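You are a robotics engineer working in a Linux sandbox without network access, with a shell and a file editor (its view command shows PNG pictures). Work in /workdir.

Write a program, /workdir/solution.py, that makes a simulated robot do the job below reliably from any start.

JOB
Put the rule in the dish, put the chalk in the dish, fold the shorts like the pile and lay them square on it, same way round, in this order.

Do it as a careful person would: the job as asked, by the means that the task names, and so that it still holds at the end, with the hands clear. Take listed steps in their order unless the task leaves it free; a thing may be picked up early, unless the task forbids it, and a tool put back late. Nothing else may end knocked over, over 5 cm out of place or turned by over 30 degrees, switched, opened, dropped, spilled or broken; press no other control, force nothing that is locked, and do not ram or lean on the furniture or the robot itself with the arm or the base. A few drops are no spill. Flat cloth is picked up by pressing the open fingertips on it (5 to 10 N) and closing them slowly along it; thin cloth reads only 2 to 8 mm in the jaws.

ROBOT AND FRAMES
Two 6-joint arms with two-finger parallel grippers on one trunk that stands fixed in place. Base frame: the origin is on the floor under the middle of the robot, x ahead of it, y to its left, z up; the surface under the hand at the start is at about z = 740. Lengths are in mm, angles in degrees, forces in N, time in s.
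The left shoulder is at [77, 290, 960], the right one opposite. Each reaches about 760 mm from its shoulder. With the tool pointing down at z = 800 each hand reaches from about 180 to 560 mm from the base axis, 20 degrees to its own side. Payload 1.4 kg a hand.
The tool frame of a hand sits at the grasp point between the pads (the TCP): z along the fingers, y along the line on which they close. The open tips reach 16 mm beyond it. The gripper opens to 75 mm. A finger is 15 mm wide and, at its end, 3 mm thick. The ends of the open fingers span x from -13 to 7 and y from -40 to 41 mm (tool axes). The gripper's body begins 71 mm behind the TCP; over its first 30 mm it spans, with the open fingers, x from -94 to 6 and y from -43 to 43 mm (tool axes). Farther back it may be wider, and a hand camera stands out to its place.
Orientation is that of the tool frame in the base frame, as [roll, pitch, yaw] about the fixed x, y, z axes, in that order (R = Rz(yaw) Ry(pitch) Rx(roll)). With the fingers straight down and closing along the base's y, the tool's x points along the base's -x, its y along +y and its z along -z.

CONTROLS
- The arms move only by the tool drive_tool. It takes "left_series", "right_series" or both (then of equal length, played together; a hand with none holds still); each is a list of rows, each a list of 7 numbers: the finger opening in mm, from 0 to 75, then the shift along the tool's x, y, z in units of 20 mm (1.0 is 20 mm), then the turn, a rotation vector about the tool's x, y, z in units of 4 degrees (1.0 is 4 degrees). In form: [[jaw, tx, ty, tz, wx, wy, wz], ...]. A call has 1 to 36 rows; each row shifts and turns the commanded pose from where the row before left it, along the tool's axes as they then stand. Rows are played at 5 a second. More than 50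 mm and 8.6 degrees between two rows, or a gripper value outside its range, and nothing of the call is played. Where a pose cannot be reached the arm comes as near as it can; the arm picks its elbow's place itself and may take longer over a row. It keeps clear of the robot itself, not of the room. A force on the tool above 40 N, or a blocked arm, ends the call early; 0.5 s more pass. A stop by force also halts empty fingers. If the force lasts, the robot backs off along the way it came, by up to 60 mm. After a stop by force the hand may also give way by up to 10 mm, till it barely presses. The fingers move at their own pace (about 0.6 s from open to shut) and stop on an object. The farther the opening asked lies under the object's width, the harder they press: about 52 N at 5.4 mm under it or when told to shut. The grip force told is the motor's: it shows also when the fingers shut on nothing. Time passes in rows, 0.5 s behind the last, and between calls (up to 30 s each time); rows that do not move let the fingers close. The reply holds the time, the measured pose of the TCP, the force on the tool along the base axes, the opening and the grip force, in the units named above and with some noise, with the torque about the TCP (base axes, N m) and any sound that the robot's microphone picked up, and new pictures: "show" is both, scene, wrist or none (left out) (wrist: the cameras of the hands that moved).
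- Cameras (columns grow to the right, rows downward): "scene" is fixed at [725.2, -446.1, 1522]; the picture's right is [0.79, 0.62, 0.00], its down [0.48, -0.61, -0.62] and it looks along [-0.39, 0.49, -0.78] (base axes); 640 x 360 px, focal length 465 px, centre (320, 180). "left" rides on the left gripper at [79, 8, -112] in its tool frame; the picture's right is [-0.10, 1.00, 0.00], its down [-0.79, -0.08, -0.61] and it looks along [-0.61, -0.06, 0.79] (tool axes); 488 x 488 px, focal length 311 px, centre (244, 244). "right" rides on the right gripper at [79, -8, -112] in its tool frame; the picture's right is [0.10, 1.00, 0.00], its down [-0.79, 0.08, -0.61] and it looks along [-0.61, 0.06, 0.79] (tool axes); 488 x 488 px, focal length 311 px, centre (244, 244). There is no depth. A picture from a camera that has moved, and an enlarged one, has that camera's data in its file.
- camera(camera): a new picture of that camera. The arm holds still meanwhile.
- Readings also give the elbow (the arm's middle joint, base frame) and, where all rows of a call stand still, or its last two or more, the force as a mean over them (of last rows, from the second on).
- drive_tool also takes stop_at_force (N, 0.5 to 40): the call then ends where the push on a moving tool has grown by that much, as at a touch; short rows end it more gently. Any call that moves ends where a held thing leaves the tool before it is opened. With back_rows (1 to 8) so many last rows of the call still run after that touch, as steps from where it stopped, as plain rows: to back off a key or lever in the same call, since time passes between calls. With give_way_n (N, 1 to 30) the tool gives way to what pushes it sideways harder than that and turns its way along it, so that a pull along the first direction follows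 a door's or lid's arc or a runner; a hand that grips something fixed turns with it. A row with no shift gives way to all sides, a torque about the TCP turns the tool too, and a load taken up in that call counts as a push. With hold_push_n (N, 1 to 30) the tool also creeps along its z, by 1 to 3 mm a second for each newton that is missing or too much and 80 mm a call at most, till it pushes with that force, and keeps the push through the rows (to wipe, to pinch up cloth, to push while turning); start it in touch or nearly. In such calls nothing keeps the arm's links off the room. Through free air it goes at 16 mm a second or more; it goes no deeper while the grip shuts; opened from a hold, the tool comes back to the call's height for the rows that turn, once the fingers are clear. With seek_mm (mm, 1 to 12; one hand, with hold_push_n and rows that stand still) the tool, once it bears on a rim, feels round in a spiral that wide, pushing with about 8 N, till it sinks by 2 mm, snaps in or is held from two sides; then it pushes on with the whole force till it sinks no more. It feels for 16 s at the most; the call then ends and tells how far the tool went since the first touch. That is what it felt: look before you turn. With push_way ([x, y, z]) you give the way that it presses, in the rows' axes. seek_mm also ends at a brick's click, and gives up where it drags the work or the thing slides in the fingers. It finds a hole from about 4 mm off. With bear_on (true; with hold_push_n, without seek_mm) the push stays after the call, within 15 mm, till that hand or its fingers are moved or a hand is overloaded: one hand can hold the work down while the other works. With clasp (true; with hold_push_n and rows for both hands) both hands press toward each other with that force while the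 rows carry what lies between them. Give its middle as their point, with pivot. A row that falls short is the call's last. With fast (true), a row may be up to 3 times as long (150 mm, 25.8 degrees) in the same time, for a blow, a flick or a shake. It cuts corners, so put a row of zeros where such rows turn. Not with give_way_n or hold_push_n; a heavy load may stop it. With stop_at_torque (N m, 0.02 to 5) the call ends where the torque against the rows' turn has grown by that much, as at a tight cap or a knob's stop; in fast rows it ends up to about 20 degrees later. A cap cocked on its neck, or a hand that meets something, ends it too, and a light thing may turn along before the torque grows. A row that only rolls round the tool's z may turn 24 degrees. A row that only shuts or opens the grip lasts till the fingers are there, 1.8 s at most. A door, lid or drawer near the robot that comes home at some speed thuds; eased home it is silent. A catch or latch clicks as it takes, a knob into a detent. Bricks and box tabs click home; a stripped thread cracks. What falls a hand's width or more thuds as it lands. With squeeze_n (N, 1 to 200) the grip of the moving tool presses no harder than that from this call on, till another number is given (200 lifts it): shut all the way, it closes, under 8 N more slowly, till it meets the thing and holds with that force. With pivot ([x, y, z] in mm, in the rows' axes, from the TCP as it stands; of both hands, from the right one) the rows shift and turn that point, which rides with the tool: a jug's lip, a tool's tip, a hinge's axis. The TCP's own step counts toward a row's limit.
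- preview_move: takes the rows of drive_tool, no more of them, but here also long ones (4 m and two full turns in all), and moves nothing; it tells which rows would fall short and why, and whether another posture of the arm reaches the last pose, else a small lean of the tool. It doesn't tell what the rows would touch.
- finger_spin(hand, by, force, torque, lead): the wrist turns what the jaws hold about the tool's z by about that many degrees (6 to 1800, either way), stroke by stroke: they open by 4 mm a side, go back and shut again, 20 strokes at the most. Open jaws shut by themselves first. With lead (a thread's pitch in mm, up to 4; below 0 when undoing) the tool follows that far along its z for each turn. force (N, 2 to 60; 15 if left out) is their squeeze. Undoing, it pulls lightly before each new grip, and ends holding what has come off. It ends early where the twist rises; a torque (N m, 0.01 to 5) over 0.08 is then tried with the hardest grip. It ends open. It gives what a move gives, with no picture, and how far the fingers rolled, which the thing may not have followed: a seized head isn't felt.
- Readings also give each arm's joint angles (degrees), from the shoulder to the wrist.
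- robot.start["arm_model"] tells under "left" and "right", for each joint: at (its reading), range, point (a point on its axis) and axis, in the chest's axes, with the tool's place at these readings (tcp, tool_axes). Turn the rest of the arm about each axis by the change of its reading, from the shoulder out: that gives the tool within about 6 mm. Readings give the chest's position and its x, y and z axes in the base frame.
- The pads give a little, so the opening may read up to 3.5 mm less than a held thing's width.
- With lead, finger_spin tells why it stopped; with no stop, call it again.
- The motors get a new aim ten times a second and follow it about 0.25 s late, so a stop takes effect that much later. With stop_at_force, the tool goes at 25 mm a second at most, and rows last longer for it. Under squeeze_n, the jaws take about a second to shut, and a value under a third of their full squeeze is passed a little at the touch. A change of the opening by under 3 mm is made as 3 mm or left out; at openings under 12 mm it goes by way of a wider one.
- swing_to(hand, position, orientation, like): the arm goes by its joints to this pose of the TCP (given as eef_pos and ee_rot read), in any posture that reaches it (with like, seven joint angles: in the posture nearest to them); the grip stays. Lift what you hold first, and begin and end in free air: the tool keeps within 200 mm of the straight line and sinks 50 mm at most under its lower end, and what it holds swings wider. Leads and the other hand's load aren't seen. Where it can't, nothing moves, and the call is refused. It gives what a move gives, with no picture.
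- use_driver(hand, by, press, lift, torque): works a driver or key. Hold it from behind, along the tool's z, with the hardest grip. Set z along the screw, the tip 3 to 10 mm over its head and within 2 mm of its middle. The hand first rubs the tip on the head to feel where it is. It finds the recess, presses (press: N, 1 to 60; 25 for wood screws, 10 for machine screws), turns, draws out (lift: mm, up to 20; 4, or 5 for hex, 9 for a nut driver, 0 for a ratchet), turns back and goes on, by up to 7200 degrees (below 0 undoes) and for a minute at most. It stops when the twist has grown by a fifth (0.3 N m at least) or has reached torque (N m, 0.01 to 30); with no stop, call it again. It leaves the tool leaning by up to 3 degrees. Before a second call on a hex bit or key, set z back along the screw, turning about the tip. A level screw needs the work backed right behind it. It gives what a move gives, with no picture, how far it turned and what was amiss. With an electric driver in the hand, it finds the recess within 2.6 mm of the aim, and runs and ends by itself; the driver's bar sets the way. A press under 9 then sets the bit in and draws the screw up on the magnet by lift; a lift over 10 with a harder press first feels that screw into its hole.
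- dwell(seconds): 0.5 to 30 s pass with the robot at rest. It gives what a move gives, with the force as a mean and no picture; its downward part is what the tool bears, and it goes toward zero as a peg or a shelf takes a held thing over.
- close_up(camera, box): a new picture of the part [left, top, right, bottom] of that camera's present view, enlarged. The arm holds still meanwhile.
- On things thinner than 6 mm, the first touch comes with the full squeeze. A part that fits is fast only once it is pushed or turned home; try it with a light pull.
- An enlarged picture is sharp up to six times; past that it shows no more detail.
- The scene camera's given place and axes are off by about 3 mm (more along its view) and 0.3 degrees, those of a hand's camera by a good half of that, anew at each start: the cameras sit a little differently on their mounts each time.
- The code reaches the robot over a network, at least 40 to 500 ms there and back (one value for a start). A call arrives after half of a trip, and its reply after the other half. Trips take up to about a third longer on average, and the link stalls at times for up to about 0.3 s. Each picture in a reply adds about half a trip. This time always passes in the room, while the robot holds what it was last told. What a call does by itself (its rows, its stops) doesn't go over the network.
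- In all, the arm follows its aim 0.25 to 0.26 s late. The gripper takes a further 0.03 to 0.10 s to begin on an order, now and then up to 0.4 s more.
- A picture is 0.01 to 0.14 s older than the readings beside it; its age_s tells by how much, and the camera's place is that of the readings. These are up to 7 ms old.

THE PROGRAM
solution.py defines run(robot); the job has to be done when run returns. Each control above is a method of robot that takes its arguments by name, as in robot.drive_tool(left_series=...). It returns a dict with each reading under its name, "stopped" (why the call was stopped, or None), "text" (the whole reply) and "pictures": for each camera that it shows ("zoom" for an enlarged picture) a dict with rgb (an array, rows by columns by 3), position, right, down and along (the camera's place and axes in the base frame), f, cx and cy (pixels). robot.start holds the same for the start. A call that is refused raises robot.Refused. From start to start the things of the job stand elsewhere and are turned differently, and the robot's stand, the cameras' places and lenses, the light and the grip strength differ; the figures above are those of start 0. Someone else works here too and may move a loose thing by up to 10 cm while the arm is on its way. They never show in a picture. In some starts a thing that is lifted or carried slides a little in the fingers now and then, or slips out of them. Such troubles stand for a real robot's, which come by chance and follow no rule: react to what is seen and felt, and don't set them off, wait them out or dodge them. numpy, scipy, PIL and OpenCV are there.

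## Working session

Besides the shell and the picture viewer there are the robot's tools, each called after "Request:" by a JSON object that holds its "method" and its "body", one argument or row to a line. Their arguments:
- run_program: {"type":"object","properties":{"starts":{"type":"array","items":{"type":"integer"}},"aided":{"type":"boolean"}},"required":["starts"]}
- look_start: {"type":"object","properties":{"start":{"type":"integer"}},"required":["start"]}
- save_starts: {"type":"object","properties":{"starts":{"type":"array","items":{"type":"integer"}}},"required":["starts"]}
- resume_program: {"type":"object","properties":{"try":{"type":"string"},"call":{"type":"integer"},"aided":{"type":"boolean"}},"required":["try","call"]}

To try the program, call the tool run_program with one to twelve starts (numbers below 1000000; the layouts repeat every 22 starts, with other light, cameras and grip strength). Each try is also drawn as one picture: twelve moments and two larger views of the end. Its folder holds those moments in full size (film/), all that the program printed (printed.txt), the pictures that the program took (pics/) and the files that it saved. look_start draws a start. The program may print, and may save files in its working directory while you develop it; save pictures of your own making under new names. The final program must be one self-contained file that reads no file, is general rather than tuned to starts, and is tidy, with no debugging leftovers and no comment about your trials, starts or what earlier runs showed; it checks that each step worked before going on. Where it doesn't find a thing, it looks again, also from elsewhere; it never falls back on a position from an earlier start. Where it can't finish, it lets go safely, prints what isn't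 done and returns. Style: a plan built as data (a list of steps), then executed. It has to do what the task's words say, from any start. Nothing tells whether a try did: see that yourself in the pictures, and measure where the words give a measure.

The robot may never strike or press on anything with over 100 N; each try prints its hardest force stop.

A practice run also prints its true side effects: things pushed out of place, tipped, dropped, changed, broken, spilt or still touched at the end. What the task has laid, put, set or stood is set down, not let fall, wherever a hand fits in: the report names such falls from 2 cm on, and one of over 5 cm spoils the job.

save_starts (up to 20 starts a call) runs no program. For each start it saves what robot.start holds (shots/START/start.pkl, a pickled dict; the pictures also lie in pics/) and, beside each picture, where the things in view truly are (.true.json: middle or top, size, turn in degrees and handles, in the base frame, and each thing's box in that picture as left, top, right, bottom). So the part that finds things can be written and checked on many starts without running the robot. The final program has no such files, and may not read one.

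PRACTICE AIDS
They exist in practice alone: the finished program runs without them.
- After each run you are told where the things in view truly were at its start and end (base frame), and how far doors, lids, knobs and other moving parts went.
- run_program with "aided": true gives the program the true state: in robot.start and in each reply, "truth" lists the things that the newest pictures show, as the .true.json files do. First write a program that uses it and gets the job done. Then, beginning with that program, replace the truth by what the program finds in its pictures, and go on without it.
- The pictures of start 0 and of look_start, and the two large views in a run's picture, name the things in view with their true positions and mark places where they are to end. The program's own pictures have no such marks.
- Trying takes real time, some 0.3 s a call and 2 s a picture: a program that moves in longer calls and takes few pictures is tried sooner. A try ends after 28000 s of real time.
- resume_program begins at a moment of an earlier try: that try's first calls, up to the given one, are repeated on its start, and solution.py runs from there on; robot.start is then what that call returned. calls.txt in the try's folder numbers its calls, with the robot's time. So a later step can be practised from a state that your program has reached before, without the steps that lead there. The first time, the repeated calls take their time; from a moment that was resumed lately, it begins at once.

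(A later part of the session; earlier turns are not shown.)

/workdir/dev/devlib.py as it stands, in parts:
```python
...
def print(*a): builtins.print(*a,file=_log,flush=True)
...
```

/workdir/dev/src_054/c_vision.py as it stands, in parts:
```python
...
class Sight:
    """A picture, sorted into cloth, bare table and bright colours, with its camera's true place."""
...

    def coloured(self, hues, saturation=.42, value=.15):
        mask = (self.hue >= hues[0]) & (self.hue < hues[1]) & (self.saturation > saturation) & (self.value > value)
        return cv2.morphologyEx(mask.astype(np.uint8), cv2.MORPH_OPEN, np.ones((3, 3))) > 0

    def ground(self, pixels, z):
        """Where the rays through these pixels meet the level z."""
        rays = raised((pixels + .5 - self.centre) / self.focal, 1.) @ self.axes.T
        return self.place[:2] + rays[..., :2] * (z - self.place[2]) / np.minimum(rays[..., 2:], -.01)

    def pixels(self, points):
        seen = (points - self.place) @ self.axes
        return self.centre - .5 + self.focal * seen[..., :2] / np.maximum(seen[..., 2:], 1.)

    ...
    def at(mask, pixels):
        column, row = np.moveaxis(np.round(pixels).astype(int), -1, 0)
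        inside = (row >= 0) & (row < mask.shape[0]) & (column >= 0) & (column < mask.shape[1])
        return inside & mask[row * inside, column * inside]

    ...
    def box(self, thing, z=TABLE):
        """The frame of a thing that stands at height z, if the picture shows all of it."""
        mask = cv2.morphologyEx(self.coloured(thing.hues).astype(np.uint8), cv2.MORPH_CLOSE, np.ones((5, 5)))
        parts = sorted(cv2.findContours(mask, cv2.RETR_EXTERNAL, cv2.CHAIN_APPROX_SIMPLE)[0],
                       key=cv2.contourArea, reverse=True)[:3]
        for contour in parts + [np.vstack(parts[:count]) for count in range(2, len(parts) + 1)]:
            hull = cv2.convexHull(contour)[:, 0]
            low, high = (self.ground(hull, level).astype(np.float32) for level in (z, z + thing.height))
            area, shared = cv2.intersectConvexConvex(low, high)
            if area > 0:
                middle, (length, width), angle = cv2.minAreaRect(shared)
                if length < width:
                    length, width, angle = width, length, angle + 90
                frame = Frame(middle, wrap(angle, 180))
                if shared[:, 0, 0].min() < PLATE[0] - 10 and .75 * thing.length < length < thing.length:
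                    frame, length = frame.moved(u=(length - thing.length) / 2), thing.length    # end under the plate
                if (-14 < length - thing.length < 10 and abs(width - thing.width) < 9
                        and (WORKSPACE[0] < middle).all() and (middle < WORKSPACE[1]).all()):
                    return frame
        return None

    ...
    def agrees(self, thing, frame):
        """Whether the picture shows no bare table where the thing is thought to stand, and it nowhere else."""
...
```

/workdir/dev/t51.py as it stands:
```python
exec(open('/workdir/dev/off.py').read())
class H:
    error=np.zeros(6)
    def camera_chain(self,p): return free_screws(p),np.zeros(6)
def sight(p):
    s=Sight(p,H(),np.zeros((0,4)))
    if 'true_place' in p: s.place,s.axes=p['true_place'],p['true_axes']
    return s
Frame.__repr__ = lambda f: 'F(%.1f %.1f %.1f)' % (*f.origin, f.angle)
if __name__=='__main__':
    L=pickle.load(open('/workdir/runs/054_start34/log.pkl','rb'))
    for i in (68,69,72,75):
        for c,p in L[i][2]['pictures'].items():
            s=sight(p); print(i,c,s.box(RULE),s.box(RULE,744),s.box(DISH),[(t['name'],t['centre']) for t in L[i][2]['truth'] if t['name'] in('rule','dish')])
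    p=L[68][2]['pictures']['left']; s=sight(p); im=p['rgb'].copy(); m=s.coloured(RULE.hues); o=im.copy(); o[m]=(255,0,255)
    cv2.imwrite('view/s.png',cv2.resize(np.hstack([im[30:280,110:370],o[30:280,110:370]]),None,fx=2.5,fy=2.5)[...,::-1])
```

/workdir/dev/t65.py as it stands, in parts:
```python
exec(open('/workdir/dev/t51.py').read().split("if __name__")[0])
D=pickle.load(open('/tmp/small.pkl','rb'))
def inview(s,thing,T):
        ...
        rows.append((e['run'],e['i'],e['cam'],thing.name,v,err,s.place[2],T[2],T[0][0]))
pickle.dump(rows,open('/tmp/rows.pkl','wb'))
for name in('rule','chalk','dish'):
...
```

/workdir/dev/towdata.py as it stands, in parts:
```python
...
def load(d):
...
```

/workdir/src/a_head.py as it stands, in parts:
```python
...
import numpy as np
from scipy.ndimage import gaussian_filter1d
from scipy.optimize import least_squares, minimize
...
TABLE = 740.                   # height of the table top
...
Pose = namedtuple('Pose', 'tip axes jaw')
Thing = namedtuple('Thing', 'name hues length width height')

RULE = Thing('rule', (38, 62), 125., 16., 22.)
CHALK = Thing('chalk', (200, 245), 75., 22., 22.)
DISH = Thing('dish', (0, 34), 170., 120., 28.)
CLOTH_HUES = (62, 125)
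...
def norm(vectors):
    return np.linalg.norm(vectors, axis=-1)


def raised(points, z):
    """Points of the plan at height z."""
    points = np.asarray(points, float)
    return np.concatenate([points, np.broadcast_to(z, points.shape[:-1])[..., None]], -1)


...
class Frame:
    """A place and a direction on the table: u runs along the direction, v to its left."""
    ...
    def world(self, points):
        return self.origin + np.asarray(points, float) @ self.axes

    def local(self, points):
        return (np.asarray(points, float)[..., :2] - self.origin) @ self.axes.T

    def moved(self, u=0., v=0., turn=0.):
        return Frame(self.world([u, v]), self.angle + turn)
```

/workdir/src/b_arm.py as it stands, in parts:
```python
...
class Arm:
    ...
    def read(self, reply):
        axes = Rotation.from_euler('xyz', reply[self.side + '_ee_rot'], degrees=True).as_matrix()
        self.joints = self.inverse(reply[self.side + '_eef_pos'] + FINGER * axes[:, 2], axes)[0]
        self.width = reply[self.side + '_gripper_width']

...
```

```bash
cd /workdir && cat > dev/t66.py <<'E'
exec(open('/workdir/dev/t51.py').read().split("if __name__")[0])
D=pickle.load(open('/tmp/small.pkl','rb')); rows=pickle.load(open('/tmp/rows.pkl','rb'))
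name,cam=sys.argv[1:3]; thing=dict(rule=RULE,chalk=CHALK,dish=DISH)[name]
M=[(r[0],r[1]) for r in rows if r[3]==name and r[2]==cam and r[4] and r[5] is None]
rng=np.random.default_rng(int(sys.argv[3]) if len(sys.argv)>3 else 0)
M=[M[k] for k in sorted(rng.permutation(len(M))[:24])]
T=[]
for e in D:
    if (e['run'],e['i']) not in M: continue
    s=sight(e['p']); t=e['T'][name]; f=Frame(t[0],t[1]); z=TABLE
    mask = cv2.morphologyEx(s.coloured(thing.hues).astype(np.uint8), cv2.MORPH_CLOSE, np.ones((5, 5)))
    parts = sorted(cv2.findContours(mask, cv2.RETR_EXTERNAL, cv2.CHAIN_APPROX_SIMPLE)[0], key=cv2.contourArea, reverse=True)[:3]
    o=[]
    for contour in parts+[np.vstack(parts[:count]) for count in range(2, len(parts) + 1)]:
        hull = cv2.convexHull(contour)[:, 0]
        low, high = (s.ground(hull, level).astype(np.float32) for level in (z, z + thing.height))
        area, shared = cv2.intersectConvexConvex(low, high)
        if area>0: r=cv2.minAreaRect(shared); o.append((*np.round(sorted(r[1])[::-1]).tolist(),*f.local(r[0]).round().tolist()))
    print(e['run'],e['i'],'z',t[2],'x',t[0][0],o)
    c=s.pixels(raised(t[0],750.)); h=int(115*s.focal/norm(raised(t[0],750.)-s.place))
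    im=e['p']['rgb'].copy(); ov=im.copy(); ov[mask>0]=(255,0,255)
    cut=lambda im:cv2.resize(cv2.getRectSubPix(im,(2*h,2*h),tuple(c)),(200,200))
    a=np.hstack([cut(im),cut(ov)]); cv2.putText(a,f"{e['run']} {e['i']}",(3,14),0,.5,(0,255,255),1); T.append(a)
T+=[T[0]*0]*(-len(T)%4)
cv2.imwrite('view/s.png',np.vstack([np.hstack(T[k:k+4]) for k in range(0,len(T),4)])[...,::-1])
E
python3 dev/t66.py rule left
```

```text
042:9 71 z 755.0 x 294.0 [(86.0, 16.0, 20.0, -2.0)]
043:19 70 z 755.0 x 256.0 [(80.0, 18.0, 31.0, 1.0)]
043:20 68 z 755.0 x 321.0 [(102.0, 16.0, 8.0, -2.0)]
049:0 67 z 755.0 x 305.0 [(102.0, 18.0, 14.0, -1.0)]
049:12 70 z 755.0 x 273.0 [(88.0, 18.0, 18.0, -4.0)]
049:12 80 z 755.0 x 273.0 [(86.0, 18.0, 14.0, -2.0)]
049:2 86 z 755.0 x 291.0 [(85.0, 17.0, 22.0, -1.0)]
050:2 67 z 755.0 x 293.0 [(86.0, 16.0, 19.0, -2.0)]
050:20 78 z 755.0 x 319.0 [(102.0, 16.0, 11.0, -3.0)]
054:12 70 z 755.0 x 270.0 [(83.0, 18.0, 17.0, -0.0)]
054:19 122 z 755.0 x 257.0 [(72.0, 18.0, 33.0, -1.0)]
054:39 68 z 755.0 x 274.0 [(89.0, 16.0, 19.0, -5.0)]
054:8 70 z 755.0 x 355.0 [(84.0, 14.0, 19.0, -4.0)]
054:8 110 z 755.0 x 355.0 [(108.0, 16.0, 11.0, -2.0)]
054:9 67 z 755.0 x 296.0 [(86.0, 16.0, 20.0, -3.0)]
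055:45 70 z 755.0 x 309.0 [(85.0, 16.0, 16.0, 1.0)]
055:50 76 z 755.0 x 288.0 [(93.0, 17.0, 16.0, -2.0)]
055:52 67 z 755.0 x 359.0 [(94.0, 15.0, 15.0, -6.0)]
055:57 247 z 755.0 x 373.0 [(104.0, 17.0, 4.0, -2.0)]
055:61 74 z 755.0 x 271.0 [(76.0, 18.0, 31.0, -1.0)]
056:43 67 z 755.0 x 311.0 [(101.0, 16.0, 18.0, 0.0)]
056:58 284 z 755.0 x 265.0 [(76.0, 17.0, 30.0, 0.0)]
056:63 348 z 755.0 x 255.0 [(72.0, 16.0, 37.0, -5.0)]
056:7 277 z 755.0 x 253.0 [(61.0, 13.0, 30.0, -3.0)]
```

View /workdir/view/s.png

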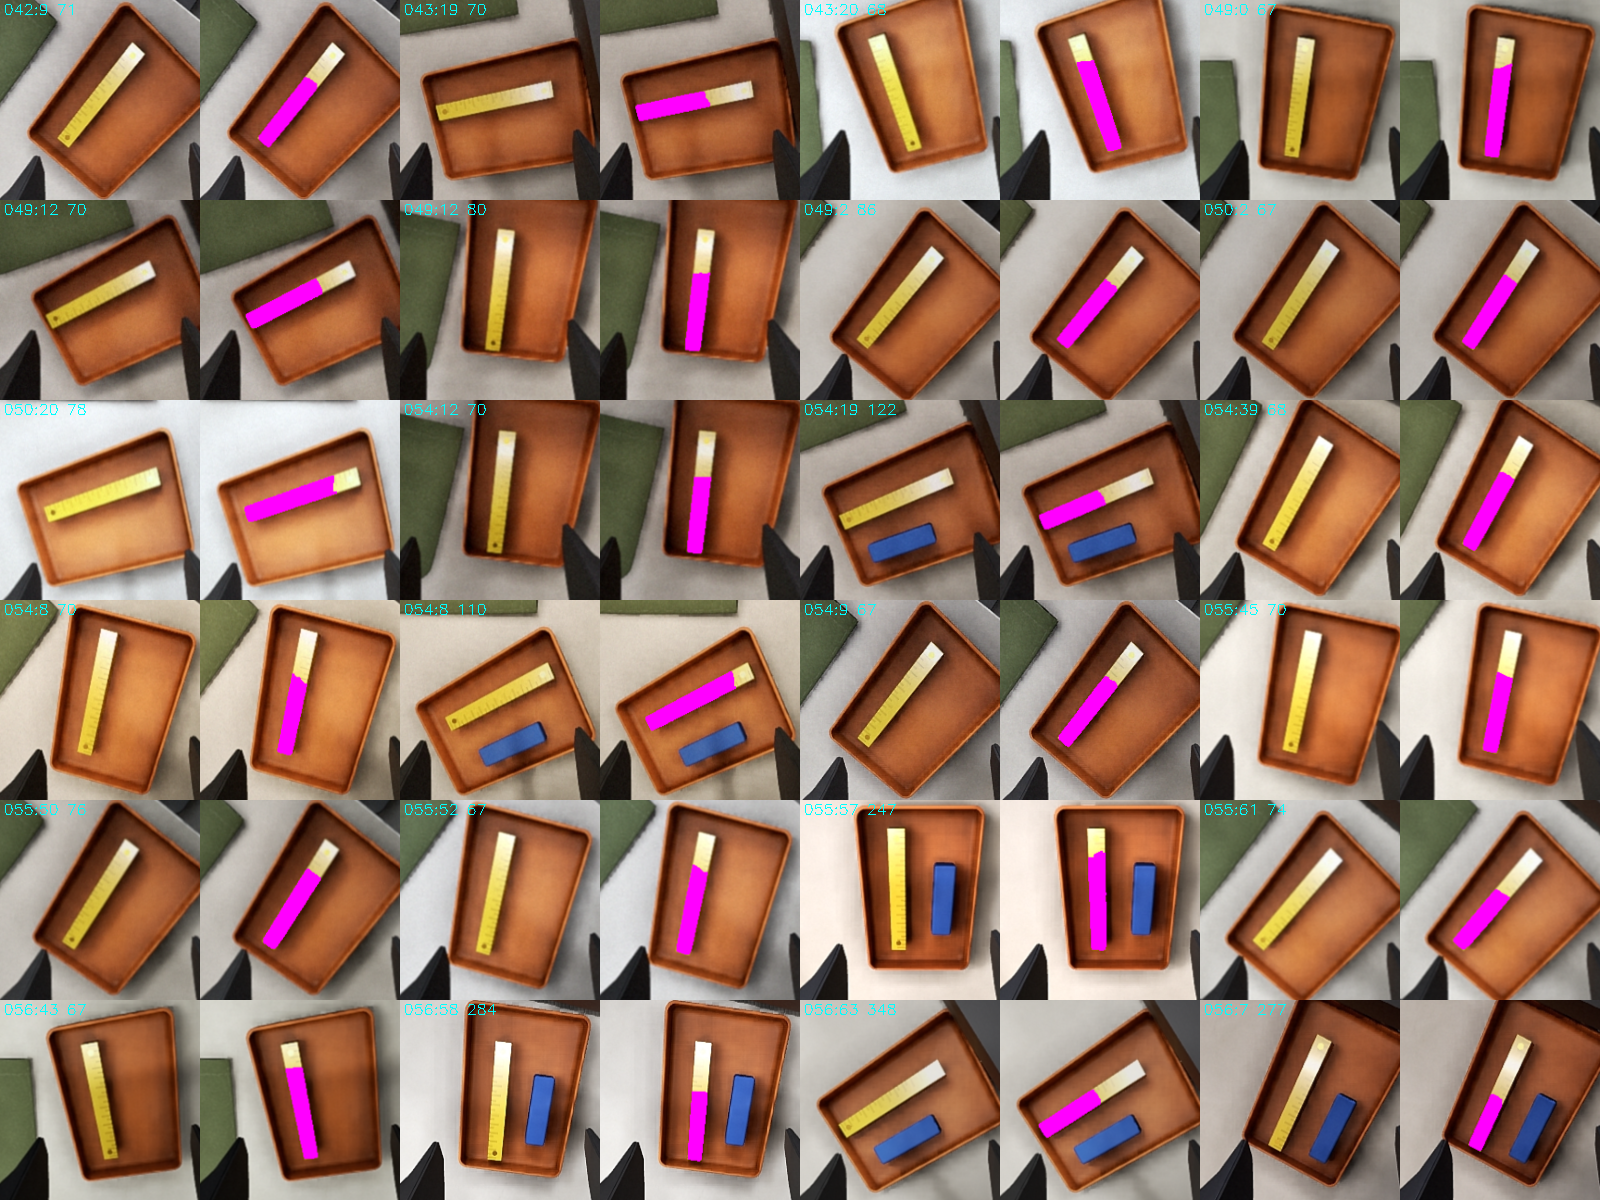

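```bash
cd /workdir && python3 dev/t66.py dish left
```

```text
042:19 73 z 754.0 x 245.0 [(173.0, 140.0, 1.0, 12.0)]
042:19 77 z 754.0 x 245.0 [(187.0, 126.0, -6.0, 3.0)]
042:19 106 z 754.0 x 245.0 [(187.0, 138.0, -3.0, 5.0)]
042:7 70 z 754.0 x 242.0 [(183.0, 127.0, -9.0, 2.0)]
042:7 77 z 754.0 x 242.0 [(181.0, 128.0, -8.0, 3.0)]
042:7 97 z 754.0 x 242.0 [(182.0, 127.0, -9.0, 2.0)]
043:12 83 z 754.0 x 257.0 [(173.0, 158.0, -7.0, 19.0)]
043:19 73 z 754.0 x 245.0 [(173.0, 143.0, 2.0, 13.0)]
043:19 100 z 754.0 x 245.0 [(185.0, 126.0, -4.0, 3.0)]
043:19 103 z 754.0 x 245.0 [(185.0, 135.0, -2.0, 5.0)]
049:19 51 z 754.0 x 245.0 [(185.0, 125.0, -5.0, 1.0)]
049:19 74 z 754.0 x 245.0 [(173.0, 141.0, 1.0, 13.0)]
050:19 51 z 754.0 x 245.0 [(185.0, 127.0, -6.0, 2.0)]
050:19 101 z 754.0 x 245.0 [(186.0, 128.0, -5.0, 4.0)]
050:7 70 z 754.0 x 242.0 [(181.0, 126.0, -9.0, 1.0)]
054:19 70 z 754.0 x 245.0 [(186.0, 139.0, -4.0, 2.0)]
054:19 99 z 754.0 x 245.0 [(186.0, 138.0, -5.0, 2.0)]
056:12 80 z 754.0 x 257.0 [(173.0, 145.0, -7.0, 11.0)]
056:56 73 z 754.0 x 257.0 [(174.0, 158.0, -9.0, 21.0)]
056:63 53 z 754.0 x 245.0 [(174.0, 141.0, 6.0, 10.0)]
056:63 78 z 754.0 x 245.0 [(184.0, 123.0, 0.0, -0.0)]
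056:63 80 z 754.0 x 245.0 [(174.0, 151.0, 6.0, 15.0)]
056:63 138 z 754.0 x 245.0 [(183.0, 122.0, 1.0, -0.0)]
056:63 348 z 754.0 x 245.0 [(182.0, 121.0, 1.0, -2.0)]
```

View /workdir/view/s.png

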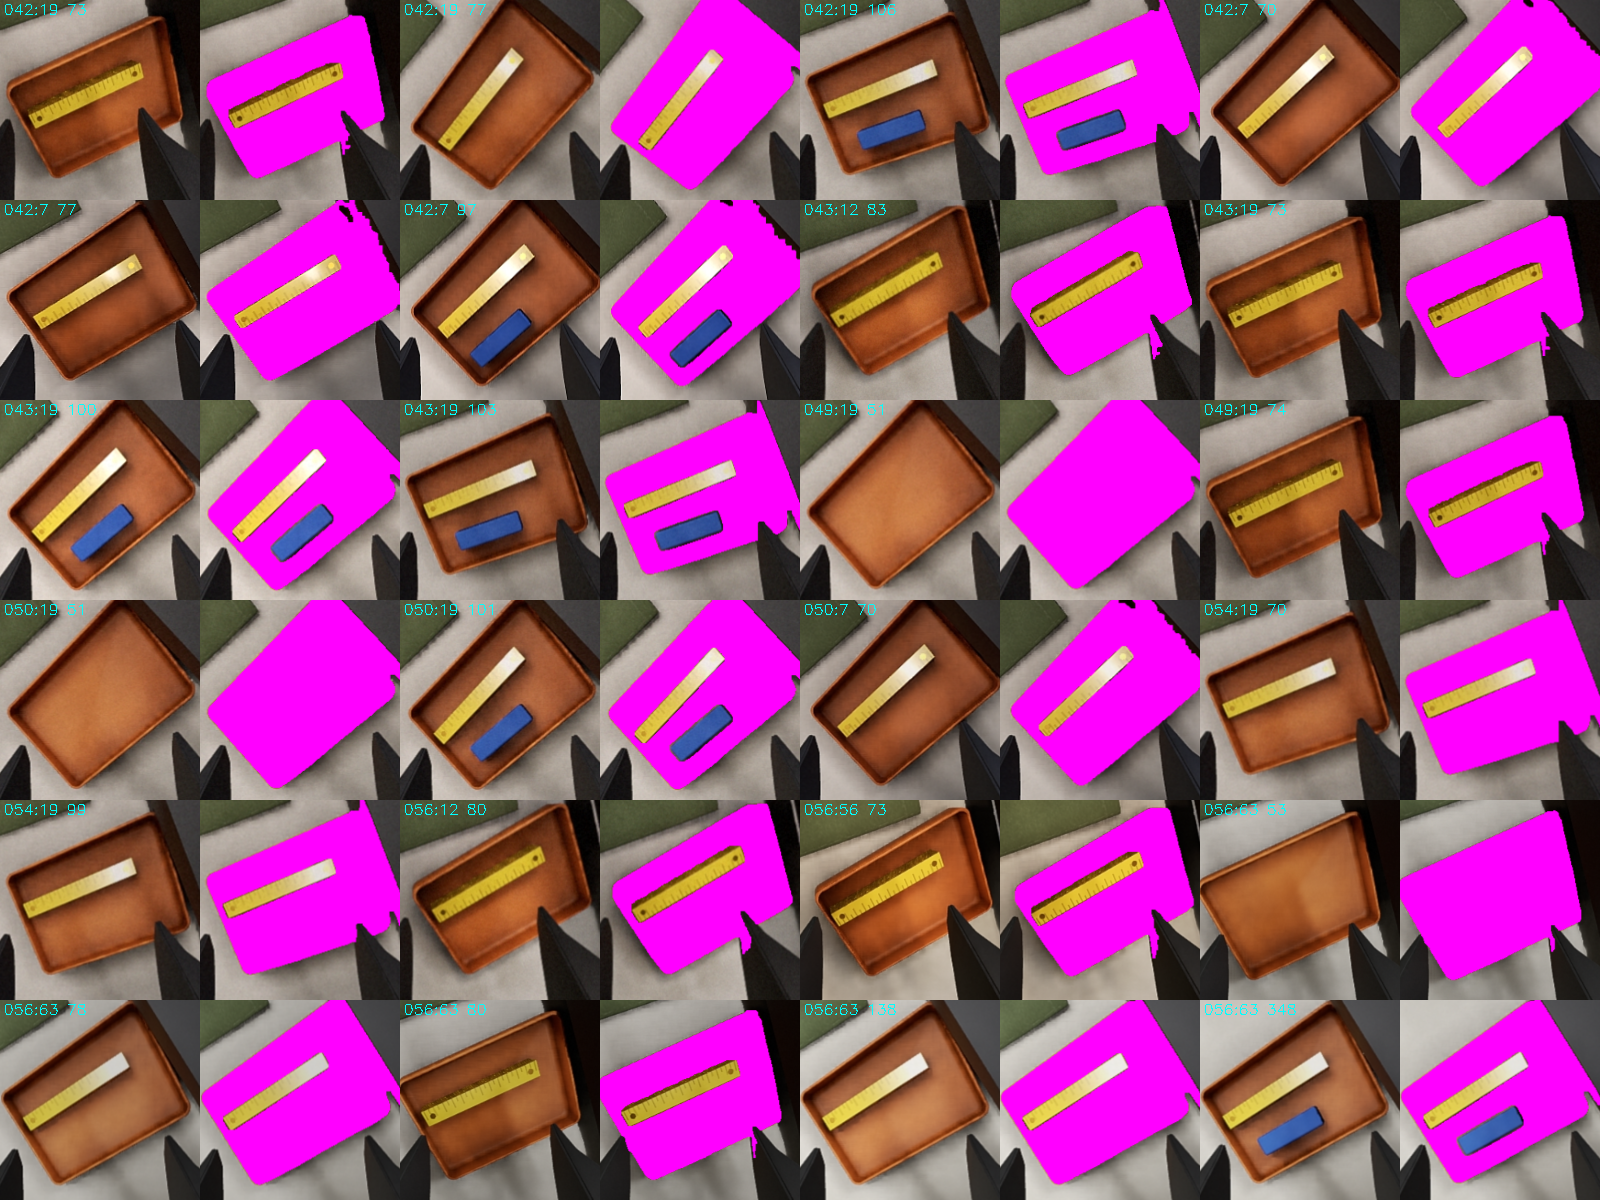

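```bash
cd /workdir && cat > dev/t67.py <<'E'
exec(open('/workdir/dev/t51.py').read().split("if __name__")[0])
D=pickle.load(open('/tmp/small.pkl','rb'))
A,B=[],[]
for e in D[::3]:
    if e['w']<60 or e['cam']!='left' or 'dish' not in e['T'] or not e['T']['dish'][3]: continue
    s=sight(e['p']); t=e['T']['dish']; f=Frame(t[0],t[1]); b=s.box(DISH) or f
    m=s.coloured(DISH.hues); px=np.argwhere(m)
    if len(px)<500: continue
    bey=np.min([(np.abs(b.local(s.ground(px[:,::-1],z)))-[85,60]).max(1) for z in (740,754,768)],axis=0)
    H=np.c_[s.hue[m],s.saturation[m],s.value[m]]
    A.append(H[(bey<0)&(bey>-6)][::5]); B.append(H[(bey>10)&(bey<50)])
A,B=np.vstack(A),np.vstack(B); np.set_printoptions(precision=2)
for X in A,B: print(len(X)); print(np.percentile(X,[1,5,25,50,75,95,99],axis=0).T)
for sat in (.42,.5,.55,.6):
    for v in (.15,.2,.25,.3,.35): print(sat,v,((A[:,1]>sat)&(A[:,2]>v)).mean().round(3),((B[:,1]>sat)&(B[:,2]>v)).mean().round(3))
for c in (.12,.15,.18,.21,.25): print('chroma',c,(A[:,1]*A[:,2]>c).mean().round(3),(B[:,1]*B[:,2]>c).mean().round(3))
E
python3 dev/t67.py
```

```text
Traceback (most recent call last):
  File "/workdir/dev/t67.py", line 6, in <module>
    s=sight(e['p']); t=e['T']['dish']; f=Frame(t[0],t[1]); b=s.box(DISH) or f
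  File "<string>", line 6, in sight
TypeError: 'numpy.ndarray' object is not callable
```

```bash
cd /workdir && sed -i 's/    H=np.c_/    Q=np.c_/; s/A.append(H\[/A.append(Q[/; s/B.append(H\[/B.append(Q[/' dev/t67.py && python3 dev/t67.py
```

```text
167732
[[ 7.03 10.44 18.53 20.2  21.54 23.92 25.89]
 [ 0.44  0.49  0.64  0.76  0.89  0.98  0.99]
 [ 0.17  0.23  0.43  0.61  0.76  0.89  0.96]]
117024
[[14.4  16.49 19.24 20.76 22.35 25.1  27.43]
 [ 0.42  0.43  0.48  0.61  0.72  0.78  0.81]
 [ 0.15  0.15  0.16  0.18  0.21  0.24  0.39]]
0.42 0.15 1.0 1.0
0.42 0.2 0.974 0.292
0.42 0.25 0.926 0.023
0.42 0.3 0.881 0.011
0.42 0.35 0.837 0.01
0.5 0.15 0.942 0.684
0.5 0.2 0.917 0.105
0.5 0.25 0.87 0.013
0.5 0.3 0.825 0.011
0.5 0.35 0.782 0.01
0.55 0.15 0.893 0.584
0.55 0.2 0.868 0.07
0.55 0.25 0.822 0.012
0.55 0.3 0.778 0.011
0.55 0.35 0.735 0.01
0.6 0.15 0.829 0.513
0.6 0.2 0.804 0.05
0.6 0.25 0.759 0.012
0.6 0.3 0.715 0.011
0.6 0.35 0.672 0.01
chroma 0.12 0.997 0.33
chroma 0.15 0.99 0.029
chroma 0.18 0.969 0.012
chroma 0.21 0.941 0.011
chroma 0.25 0.894 0.011
```

```bash
cd /workdir && cp -r src dev/src_056 && python3 - <<'E'
import re
p='src/a_head.py'; s=open(p).read()
s=s.replace("""Thing = namedtuple('Thing', 'name hues length width height')

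RULE = Thing('rule', (38, 62), 125., 16., 22.)
CHALK = Thing('chalk', (200, 245), 75., 22., 22.)
DISH = Thing('dish', (0, 34), 170., 120., 28.)""","""Thing = namedtuple('Thing', 'name hues dimmest length width height')

RULE = Thing('rule', (38, 62), .15, 125., 16., 22.)
CHALK = Thing('chalk', (200, 245), .15, 75., 22., 22.)
DISH = Thing('dish', (0, 34), .28, 170., 120., 28.)      # dimmer orange is only its reflection on the robot""")
s=s.replace("from scipy.ndimage import gaussian_filter1d","from scipy.ndimage import binary_fill_holes, gaussian_filter1d")
open(p,'w').write(s)
p='src/c_vision.py'; s=open(p).read()
s=s.replace("""    def coloured(self, hues, saturation=.42, value=.15):
        mask = (self.hue >= hues[0]) & (self.hue < hues[1]) & (self.saturation > saturation) & (self.value > value)
        return cv2.morphologyEx(mask.astype(np.uint8), cv2.MORPH_OPEN, np.ones((3, 3))) > 0
""","""    def coloured(self, hues, saturation, value=.15):
        mask = (self.hue >= hues[0]) & (self.hue < hues[1]) & (self.saturation > saturation) & (self.value > value)
        return cv2.morphologyEx(mask.astype(np.uint8), cv2.MORPH_OPEN, np.ones((3, 3))) > 0

    def mask(self, thing):
        \"\"\"The pixels of a thing. The rule is glossy: a pale patch amid the dish is a glare on it.\"\"\"
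        mask = self.coloured(thing.hues, .42, thing.dimmest)
        if thing == RULE:
            amid = binary_fill_holes(self.coloured((0, RULE.hues[1]), .42))
            mask |= amid & (self.value > .7) & (self.saturation <= .42) & ((self.hue > 36) | (self.saturation < .2))
        return cv2.morphologyEx(mask.astype(np.uint8), cv2.MORPH_CLOSE, np.ones((5, 5))) > 0
""")
s=s.replace("""        mask = cv2.morphologyEx(self.coloured(thing.hues).astype(np.uint8), cv2.MORPH_CLOSE, np.ones((5, 5)))
        parts = sorted(cv2.findContours(mask, cv2.RETR_EXTERNAL, cv2.CHAIN_APPROX_SIMPLE)[0],
""","""        parts = sorted(cv2.findContours(self.mask(thing).astype(np.uint8), cv2.RETR_EXTERNAL, cv2.CHAIN_APPROX_NONE)[0],
""")
s=s.replace("self.coloured(thing.hues)","self.mask(thing)")
open(p,'w').write(s)
E
sed -i 's/mask = cv2.morphologyEx(s.coloured(thing.hues).*/mask = s.mask(thing).astype(np.uint8)/' dev/t66.py
sed -i 's/\[:40\])/[:12])/; s/\[:30\])/[:0])/' dev/t65.py; python3 dev/t65.py | grep -v bad; python3 dev/t66.py rule left
```

```text
rule left in view 702 missed 0 found 748 err mean [-1.3 -0.8 -0. ] sd [4.8 2.9 0.5] max [13.8 20.1  1.7]
   missed []
rule scene in view 430 missed 268 found 162 err mean [-6.1  3.3 -0. ] sd [5.7 4.4 0.7] max [19.  11.9  2.6]
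   missed [('042:11', 69), ('042:11', 72), ('042:11', 76), ('042:11', 79), ('042:11', 82), ('042:11', 100), ('042:11', 103), ('042:11', 106), ('042:12', 70), ('042:12', 73), ('042:12', 76), ('042:12', 80)]
chalk left in view 369 missed 2 found 524 err mean [-2.1  0.2  0.2] sd [4.8 2.6 1.3] max [13.6  8.3 11.1]
   missed [('049:19', 88), ('054:19', 87)]
chalk scene in view 431 missed 150 found 281 err mean [-1.6  1.3 -0.2] sd [3.6 3.2 0.8] max [10.5  6.9  4.1]
   missed [('042:11', 100), ('042:11', 103), ('042:11', 106), ('042:12', 100), ('042:12', 103), ('042:12', 106), ('042:14', 90), ('042:16', 52), ('042:16', 71), ('042:16', 74), ('042:16', 78), ('042:16', 81)]
dish left in view 419 missed 0 found 677 err mean [-2.6 -0.1  0.1] sd [4.8 2.  0.5] max [14.7 20.9  3.6]
   missed []
dish scene in view 431 missed 66 found 365 err mean [-3.6  2.3 -0.2] sd [2.9 2.7 0.5] max [11.1  7.6  1.7]
   missed [('043:5', 52), ('043:5', 55), ('043:5', 72), ('043:5', 75), ('043:5', 78), ('043:5', 82), ('043:5', 85), ('043:5', 88), ('043:5', 91), ('043:5', 108), ('043:5', 111), ('043:5', 114)]Traceback (most recent call last):
  File "/workdir/dev/t66.py", line 24, in <module>
    T+=[T[0]*0]*(-len(T)%4)
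        ~^^^
IndexError: list index out of range
```

View /workdir/view/s.png

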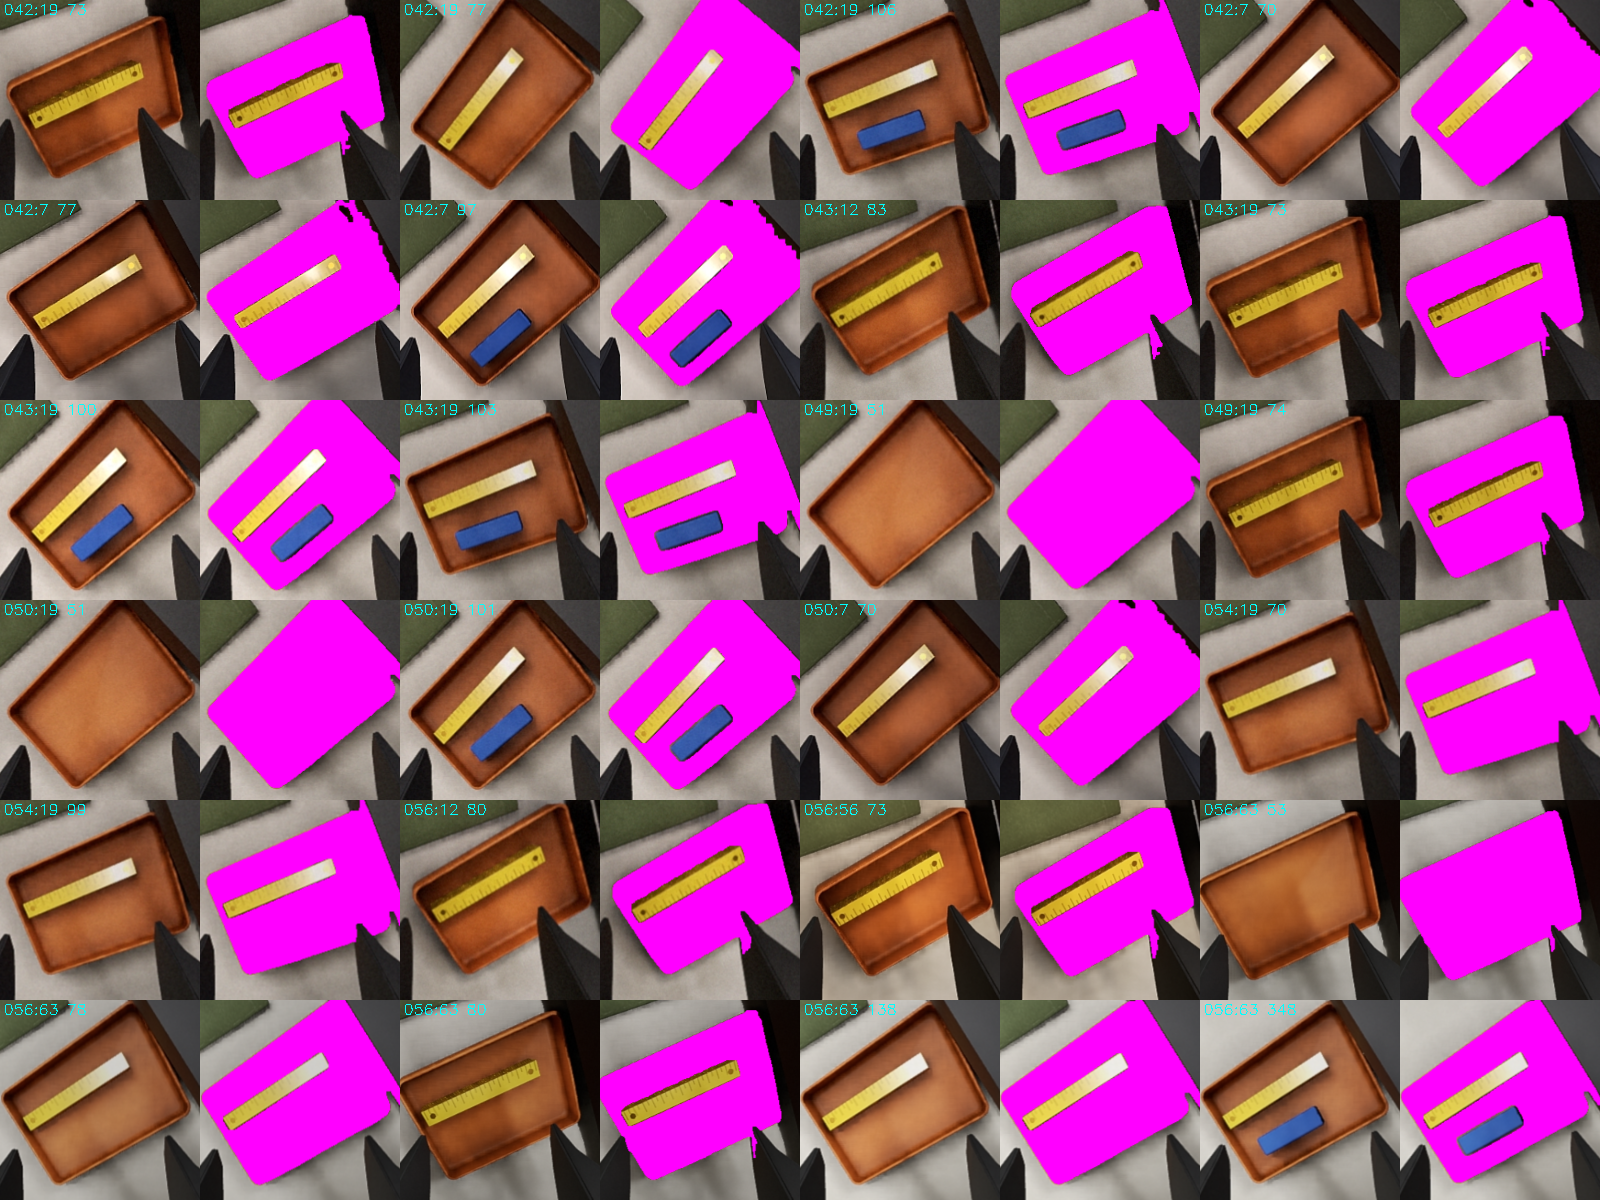

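```bash
cd /workdir && cat > dev/t68.py <<'E'
exec(open('/workdir/dev/t51.py').read().split("if __name__")[0])
rows=pickle.load(open('/tmp/rows.pkl','rb'))
for r in rows:
    if r[2]=='left' and r[5] is not None and (abs(r[5])>[15,9,4]).any(): print(r)
K={}
for r in rows:
    if r[2]=='left' and r[5] is not None: K.setdefault(r[:2],{})[r[3]]=r
for n in 'rule','chalk':
    E=np.array([k[n][5]-k['dish'][5] for k in K.values() if n in k and 'dish' in k and k[n][7]>753])
    print(n,len(E),E.mean(0),E.std(0),E.min(0),E.max(0))
D=pickle.load(open('/tmp/small.pkl','rb'))
n=0;bad=[];T=[]
for e in D:
    if e['w']<60 and e['cam']=='left' and 'dish' in e['T']:
        s=Sight(e['p'],H(),e['balls']); s.place,s.axes=e['p']['true_place'],e['p']['true_axes']
        t=e['T']['dish']; f=Frame(t[0],t[1]); n+=1
        prev=[r for r in rows if r[0]==e['run'] and r[1]<e['i'] and r[3]=='dish' and r[2]=='left' and r[5] is not None]
        if prev: f=f.moved(*prev[-1][5])
        if not s.agrees(DISH,f): bad.append((e['run'],e['i'],e['tip'].round()))
        T.append([s.agrees(DISH,f.moved(*m)) for m in ((25,0),(-25,0),(0,20),(0,-20),(50,0),(-50,0),(0,40),(0,-40))])
print(n,bad,np.mean(T,0)*100)
E
python3 dev/t68.py
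```

```text
('049:15', 51, 'left', 'chalk', np.False_, array([ 0. ,  3.9, 11.1]), np.float64(1067.1805052910406), 751.0, np.float64(520.0))
('050:21', 79, 'left', 'rule', True, array([-13.2,  20.1,   0.8]), np.float64(1067.6504556743444), 755.0, np.float64(311.0))
('050:21', 79, 'left', 'dish', np.False_, array([-14.3,  20.9,  -0.2]), np.float64(1067.6504556743444), 754.0, np.float64(313.0))
('050:5', 58, 'left', 'rule', True, array([ 5.1,  9.4, -0.2]), np.float64(917.3004134642354), 751.0, np.float64(437.0))
('054:40', 67, 'left', 'chalk', np.False_, array([-3.8, -0.6, -4.1]), np.float64(1065.0480782509885), 751.0, np.float64(656.0))
('055:50', 71, 'left', 'chalk', np.False_, array([-2.7,  4. ,  9.4]), np.float64(1072.0923695440372), 751.0, np.float64(699.0))
('055:50', 80, 'left', 'chalk', np.False_, array([-4.2,  5.8, 10.9]), np.float64(1074.4012925612901), 751.0, np.float64(699.0))
('056:50', 71, 'left', 'chalk', np.False_, array([-2.3,  4. ,  9.3]), np.float64(1072.3592109645733), 751.0, np.float64(699.0))
('056:50', 80, 'left', 'chalk', np.False_, array([-5.6,  4.4, 10.8]), np.float64(1073.9984305104874), 751.0, np.float64(699.0))
('056:63', 55, 'left', 'rule', True, array([ 1.8, -9.8,  0.1]), np.float64(1064.526955650031), 751.0, np.float64(486.0))
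('056:63', 62, 'left', 'rule', np.False_, array([ 3.7, -9.2, -0.5]), np.float64(916.4803967310864), 751.0, np.float64(423.0))
rule 586 [ 1.4 -0.7 -0.1] [1.4 1.9 0.5] [-4.2 -5.5 -1.4] [4.7 4.6 3.3]
chalk 241 [ 1.1  0.6 -0.1] [1.1 1.3 0.5] [-2.  -1.5 -1.6] [3.6 3.8 1.8]
176 [('050:20', 94, array([307., 204., 793.])), ('050:21', 89, array([294., 213., 793.])), ('050:21', 94, array([497., 298., 791.])), ('050:21', 97, array([311., 190., 792.])), ('054:34', 82, array([261.,  71., 791.])), ('054:34', 87, array([273.,  68., 789.])), ('054:34', 90, array([177., 178., 795.])), ('054:34', 95, array([272.,  67., 791.])), ('054:34', 98, array([177., 180., 795.])), ('054:34', 103, array([269.,  68., 790.]))] [ 3.4 86.9  0.   0.6  0.   0.   0.   0. ]
```

```bash
cd /workdir && cat > dev/t69.py <<'E'
exec(open('/workdir/dev/t51.py').read().split("if __name__")[0])
rows=pickle.load(open('/tmp/rows.pkl','rb'))
D=pickle.load(open('/tmp/small.pkl','rb')); T=[]; ST=[]
for e in D:
    if e['w']<60 and e['cam']=='left' and 'dish' in e['T']:
        s=Sight(e['p'],H(),e['balls']); s.place,s.axes=e['p']['true_place'],e['p']['true_axes']
        t=e['T']['dish']; f=Frame(t[0],t[1]); thing=DISH
        prev=[r for r in rows if r[0]==e['run'] and r[1]<e['i'] and r[3]=='dish' and r[2]=='left' and r[5] is not None]
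        if prev: f=f.moved(*prev[-1][5])
        half = np.array([thing.length, thing.width]) / 2
        inner = f.world(np.mgrid[-1:1:15j, -1:1:15j].reshape(2, -1).T * (half - 8))
        pixels = np.argwhere(s.mask(thing))[::7, ::-1]
        beyond = np.min([(np.abs(f.local(s.ground(pixels, z))) - half).max(1) for z in (TABLE, TABLE + thing.height / 2, TABLE + thing.height)], axis=0)
        a,b=((beyond > 9) & (beyond < 120)).mean(),s.at(s.bare, s.pixels(raised(inner, TABLE + thing.height))).mean()
        ST.append((a,b))
        if a>.005 or b>.01:
            print(e['run'],e['i'],len(pixels),round(a,3),round(b,3),prev[-1][1],prev[-1][5],e['tip'])
            im=e['p']['rgb'].copy()
            for q in s.pixels(raised(inner,768.)): cv2.circle(im,q.astype(int).tolist(),1,(0,255,0),-1)
            im=cv2.resize(im,(320,320)); cv2.putText(im,f"{e['run']} {e['i']}",(3,14),0,.5,(0,255,255),1); T.append(im)
T=T[:20];T+=[T[0]*0]*(-len(T)%5)
cv2.imwrite('view/s.png',np.vstack([np.hstack(T[k:k+5]) for k in range(0,len(T),5)])[...,::-1])
E
python3 dev/t69.py
```

```text
043:20 94 6056 0.0 0.018 84 [-5.2  0.1  0. ] [307.2 203.7 793.7]
049:20 93 6117 0.0 0.018 83 [-4.8 -0.5 -0.1] [307.4 203.8 793.7]
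050:20 94 6072 0.0 0.031 84 [-5.6 -0.2 -0.3] [306.6 203.7 792.7]
050:21 89 5282 0.094 0.107 79 [-14.3  20.9  -0.2] [294.1 212.9 792.9]
050:21 94 918 0.133 0.0 79 [-14.3  20.9  -0.2] [497.2 298.  791.1]
050:21 97 6357 0.09 0.102 79 [-14.3  20.9  -0.2] [311.1 190.4 791.9]
054:20 93 6133 0.0 0.022 83 [-4.7  0.6 -0.1] [308.  204.8 794. ]
054:34 82 9787 0.141 0.009 68 [-13.   -0.8   0.3] [260.8  71.  791.5]
054:34 87 9813 0.133 0.009 68 [-13.   -0.8   0.3] [273.4  67.6 789. ]
054:34 90 8417 0.044 0.0 68 [-13.   -0.8   0.3] [176.9 177.5 794.9]
054:34 95 9860 0.147 0.013 68 [-13.   -0.8   0.3] [272.1  67.3 791. ]
054:34 98 8430 0.044 0.0 68 [-13.   -0.8   0.3] [176.6 179.5 795. ]
054:34 103 9867 0.145 0.009 68 [-13.   -0.8   0.3] [269.5  68.4 790.2]
```

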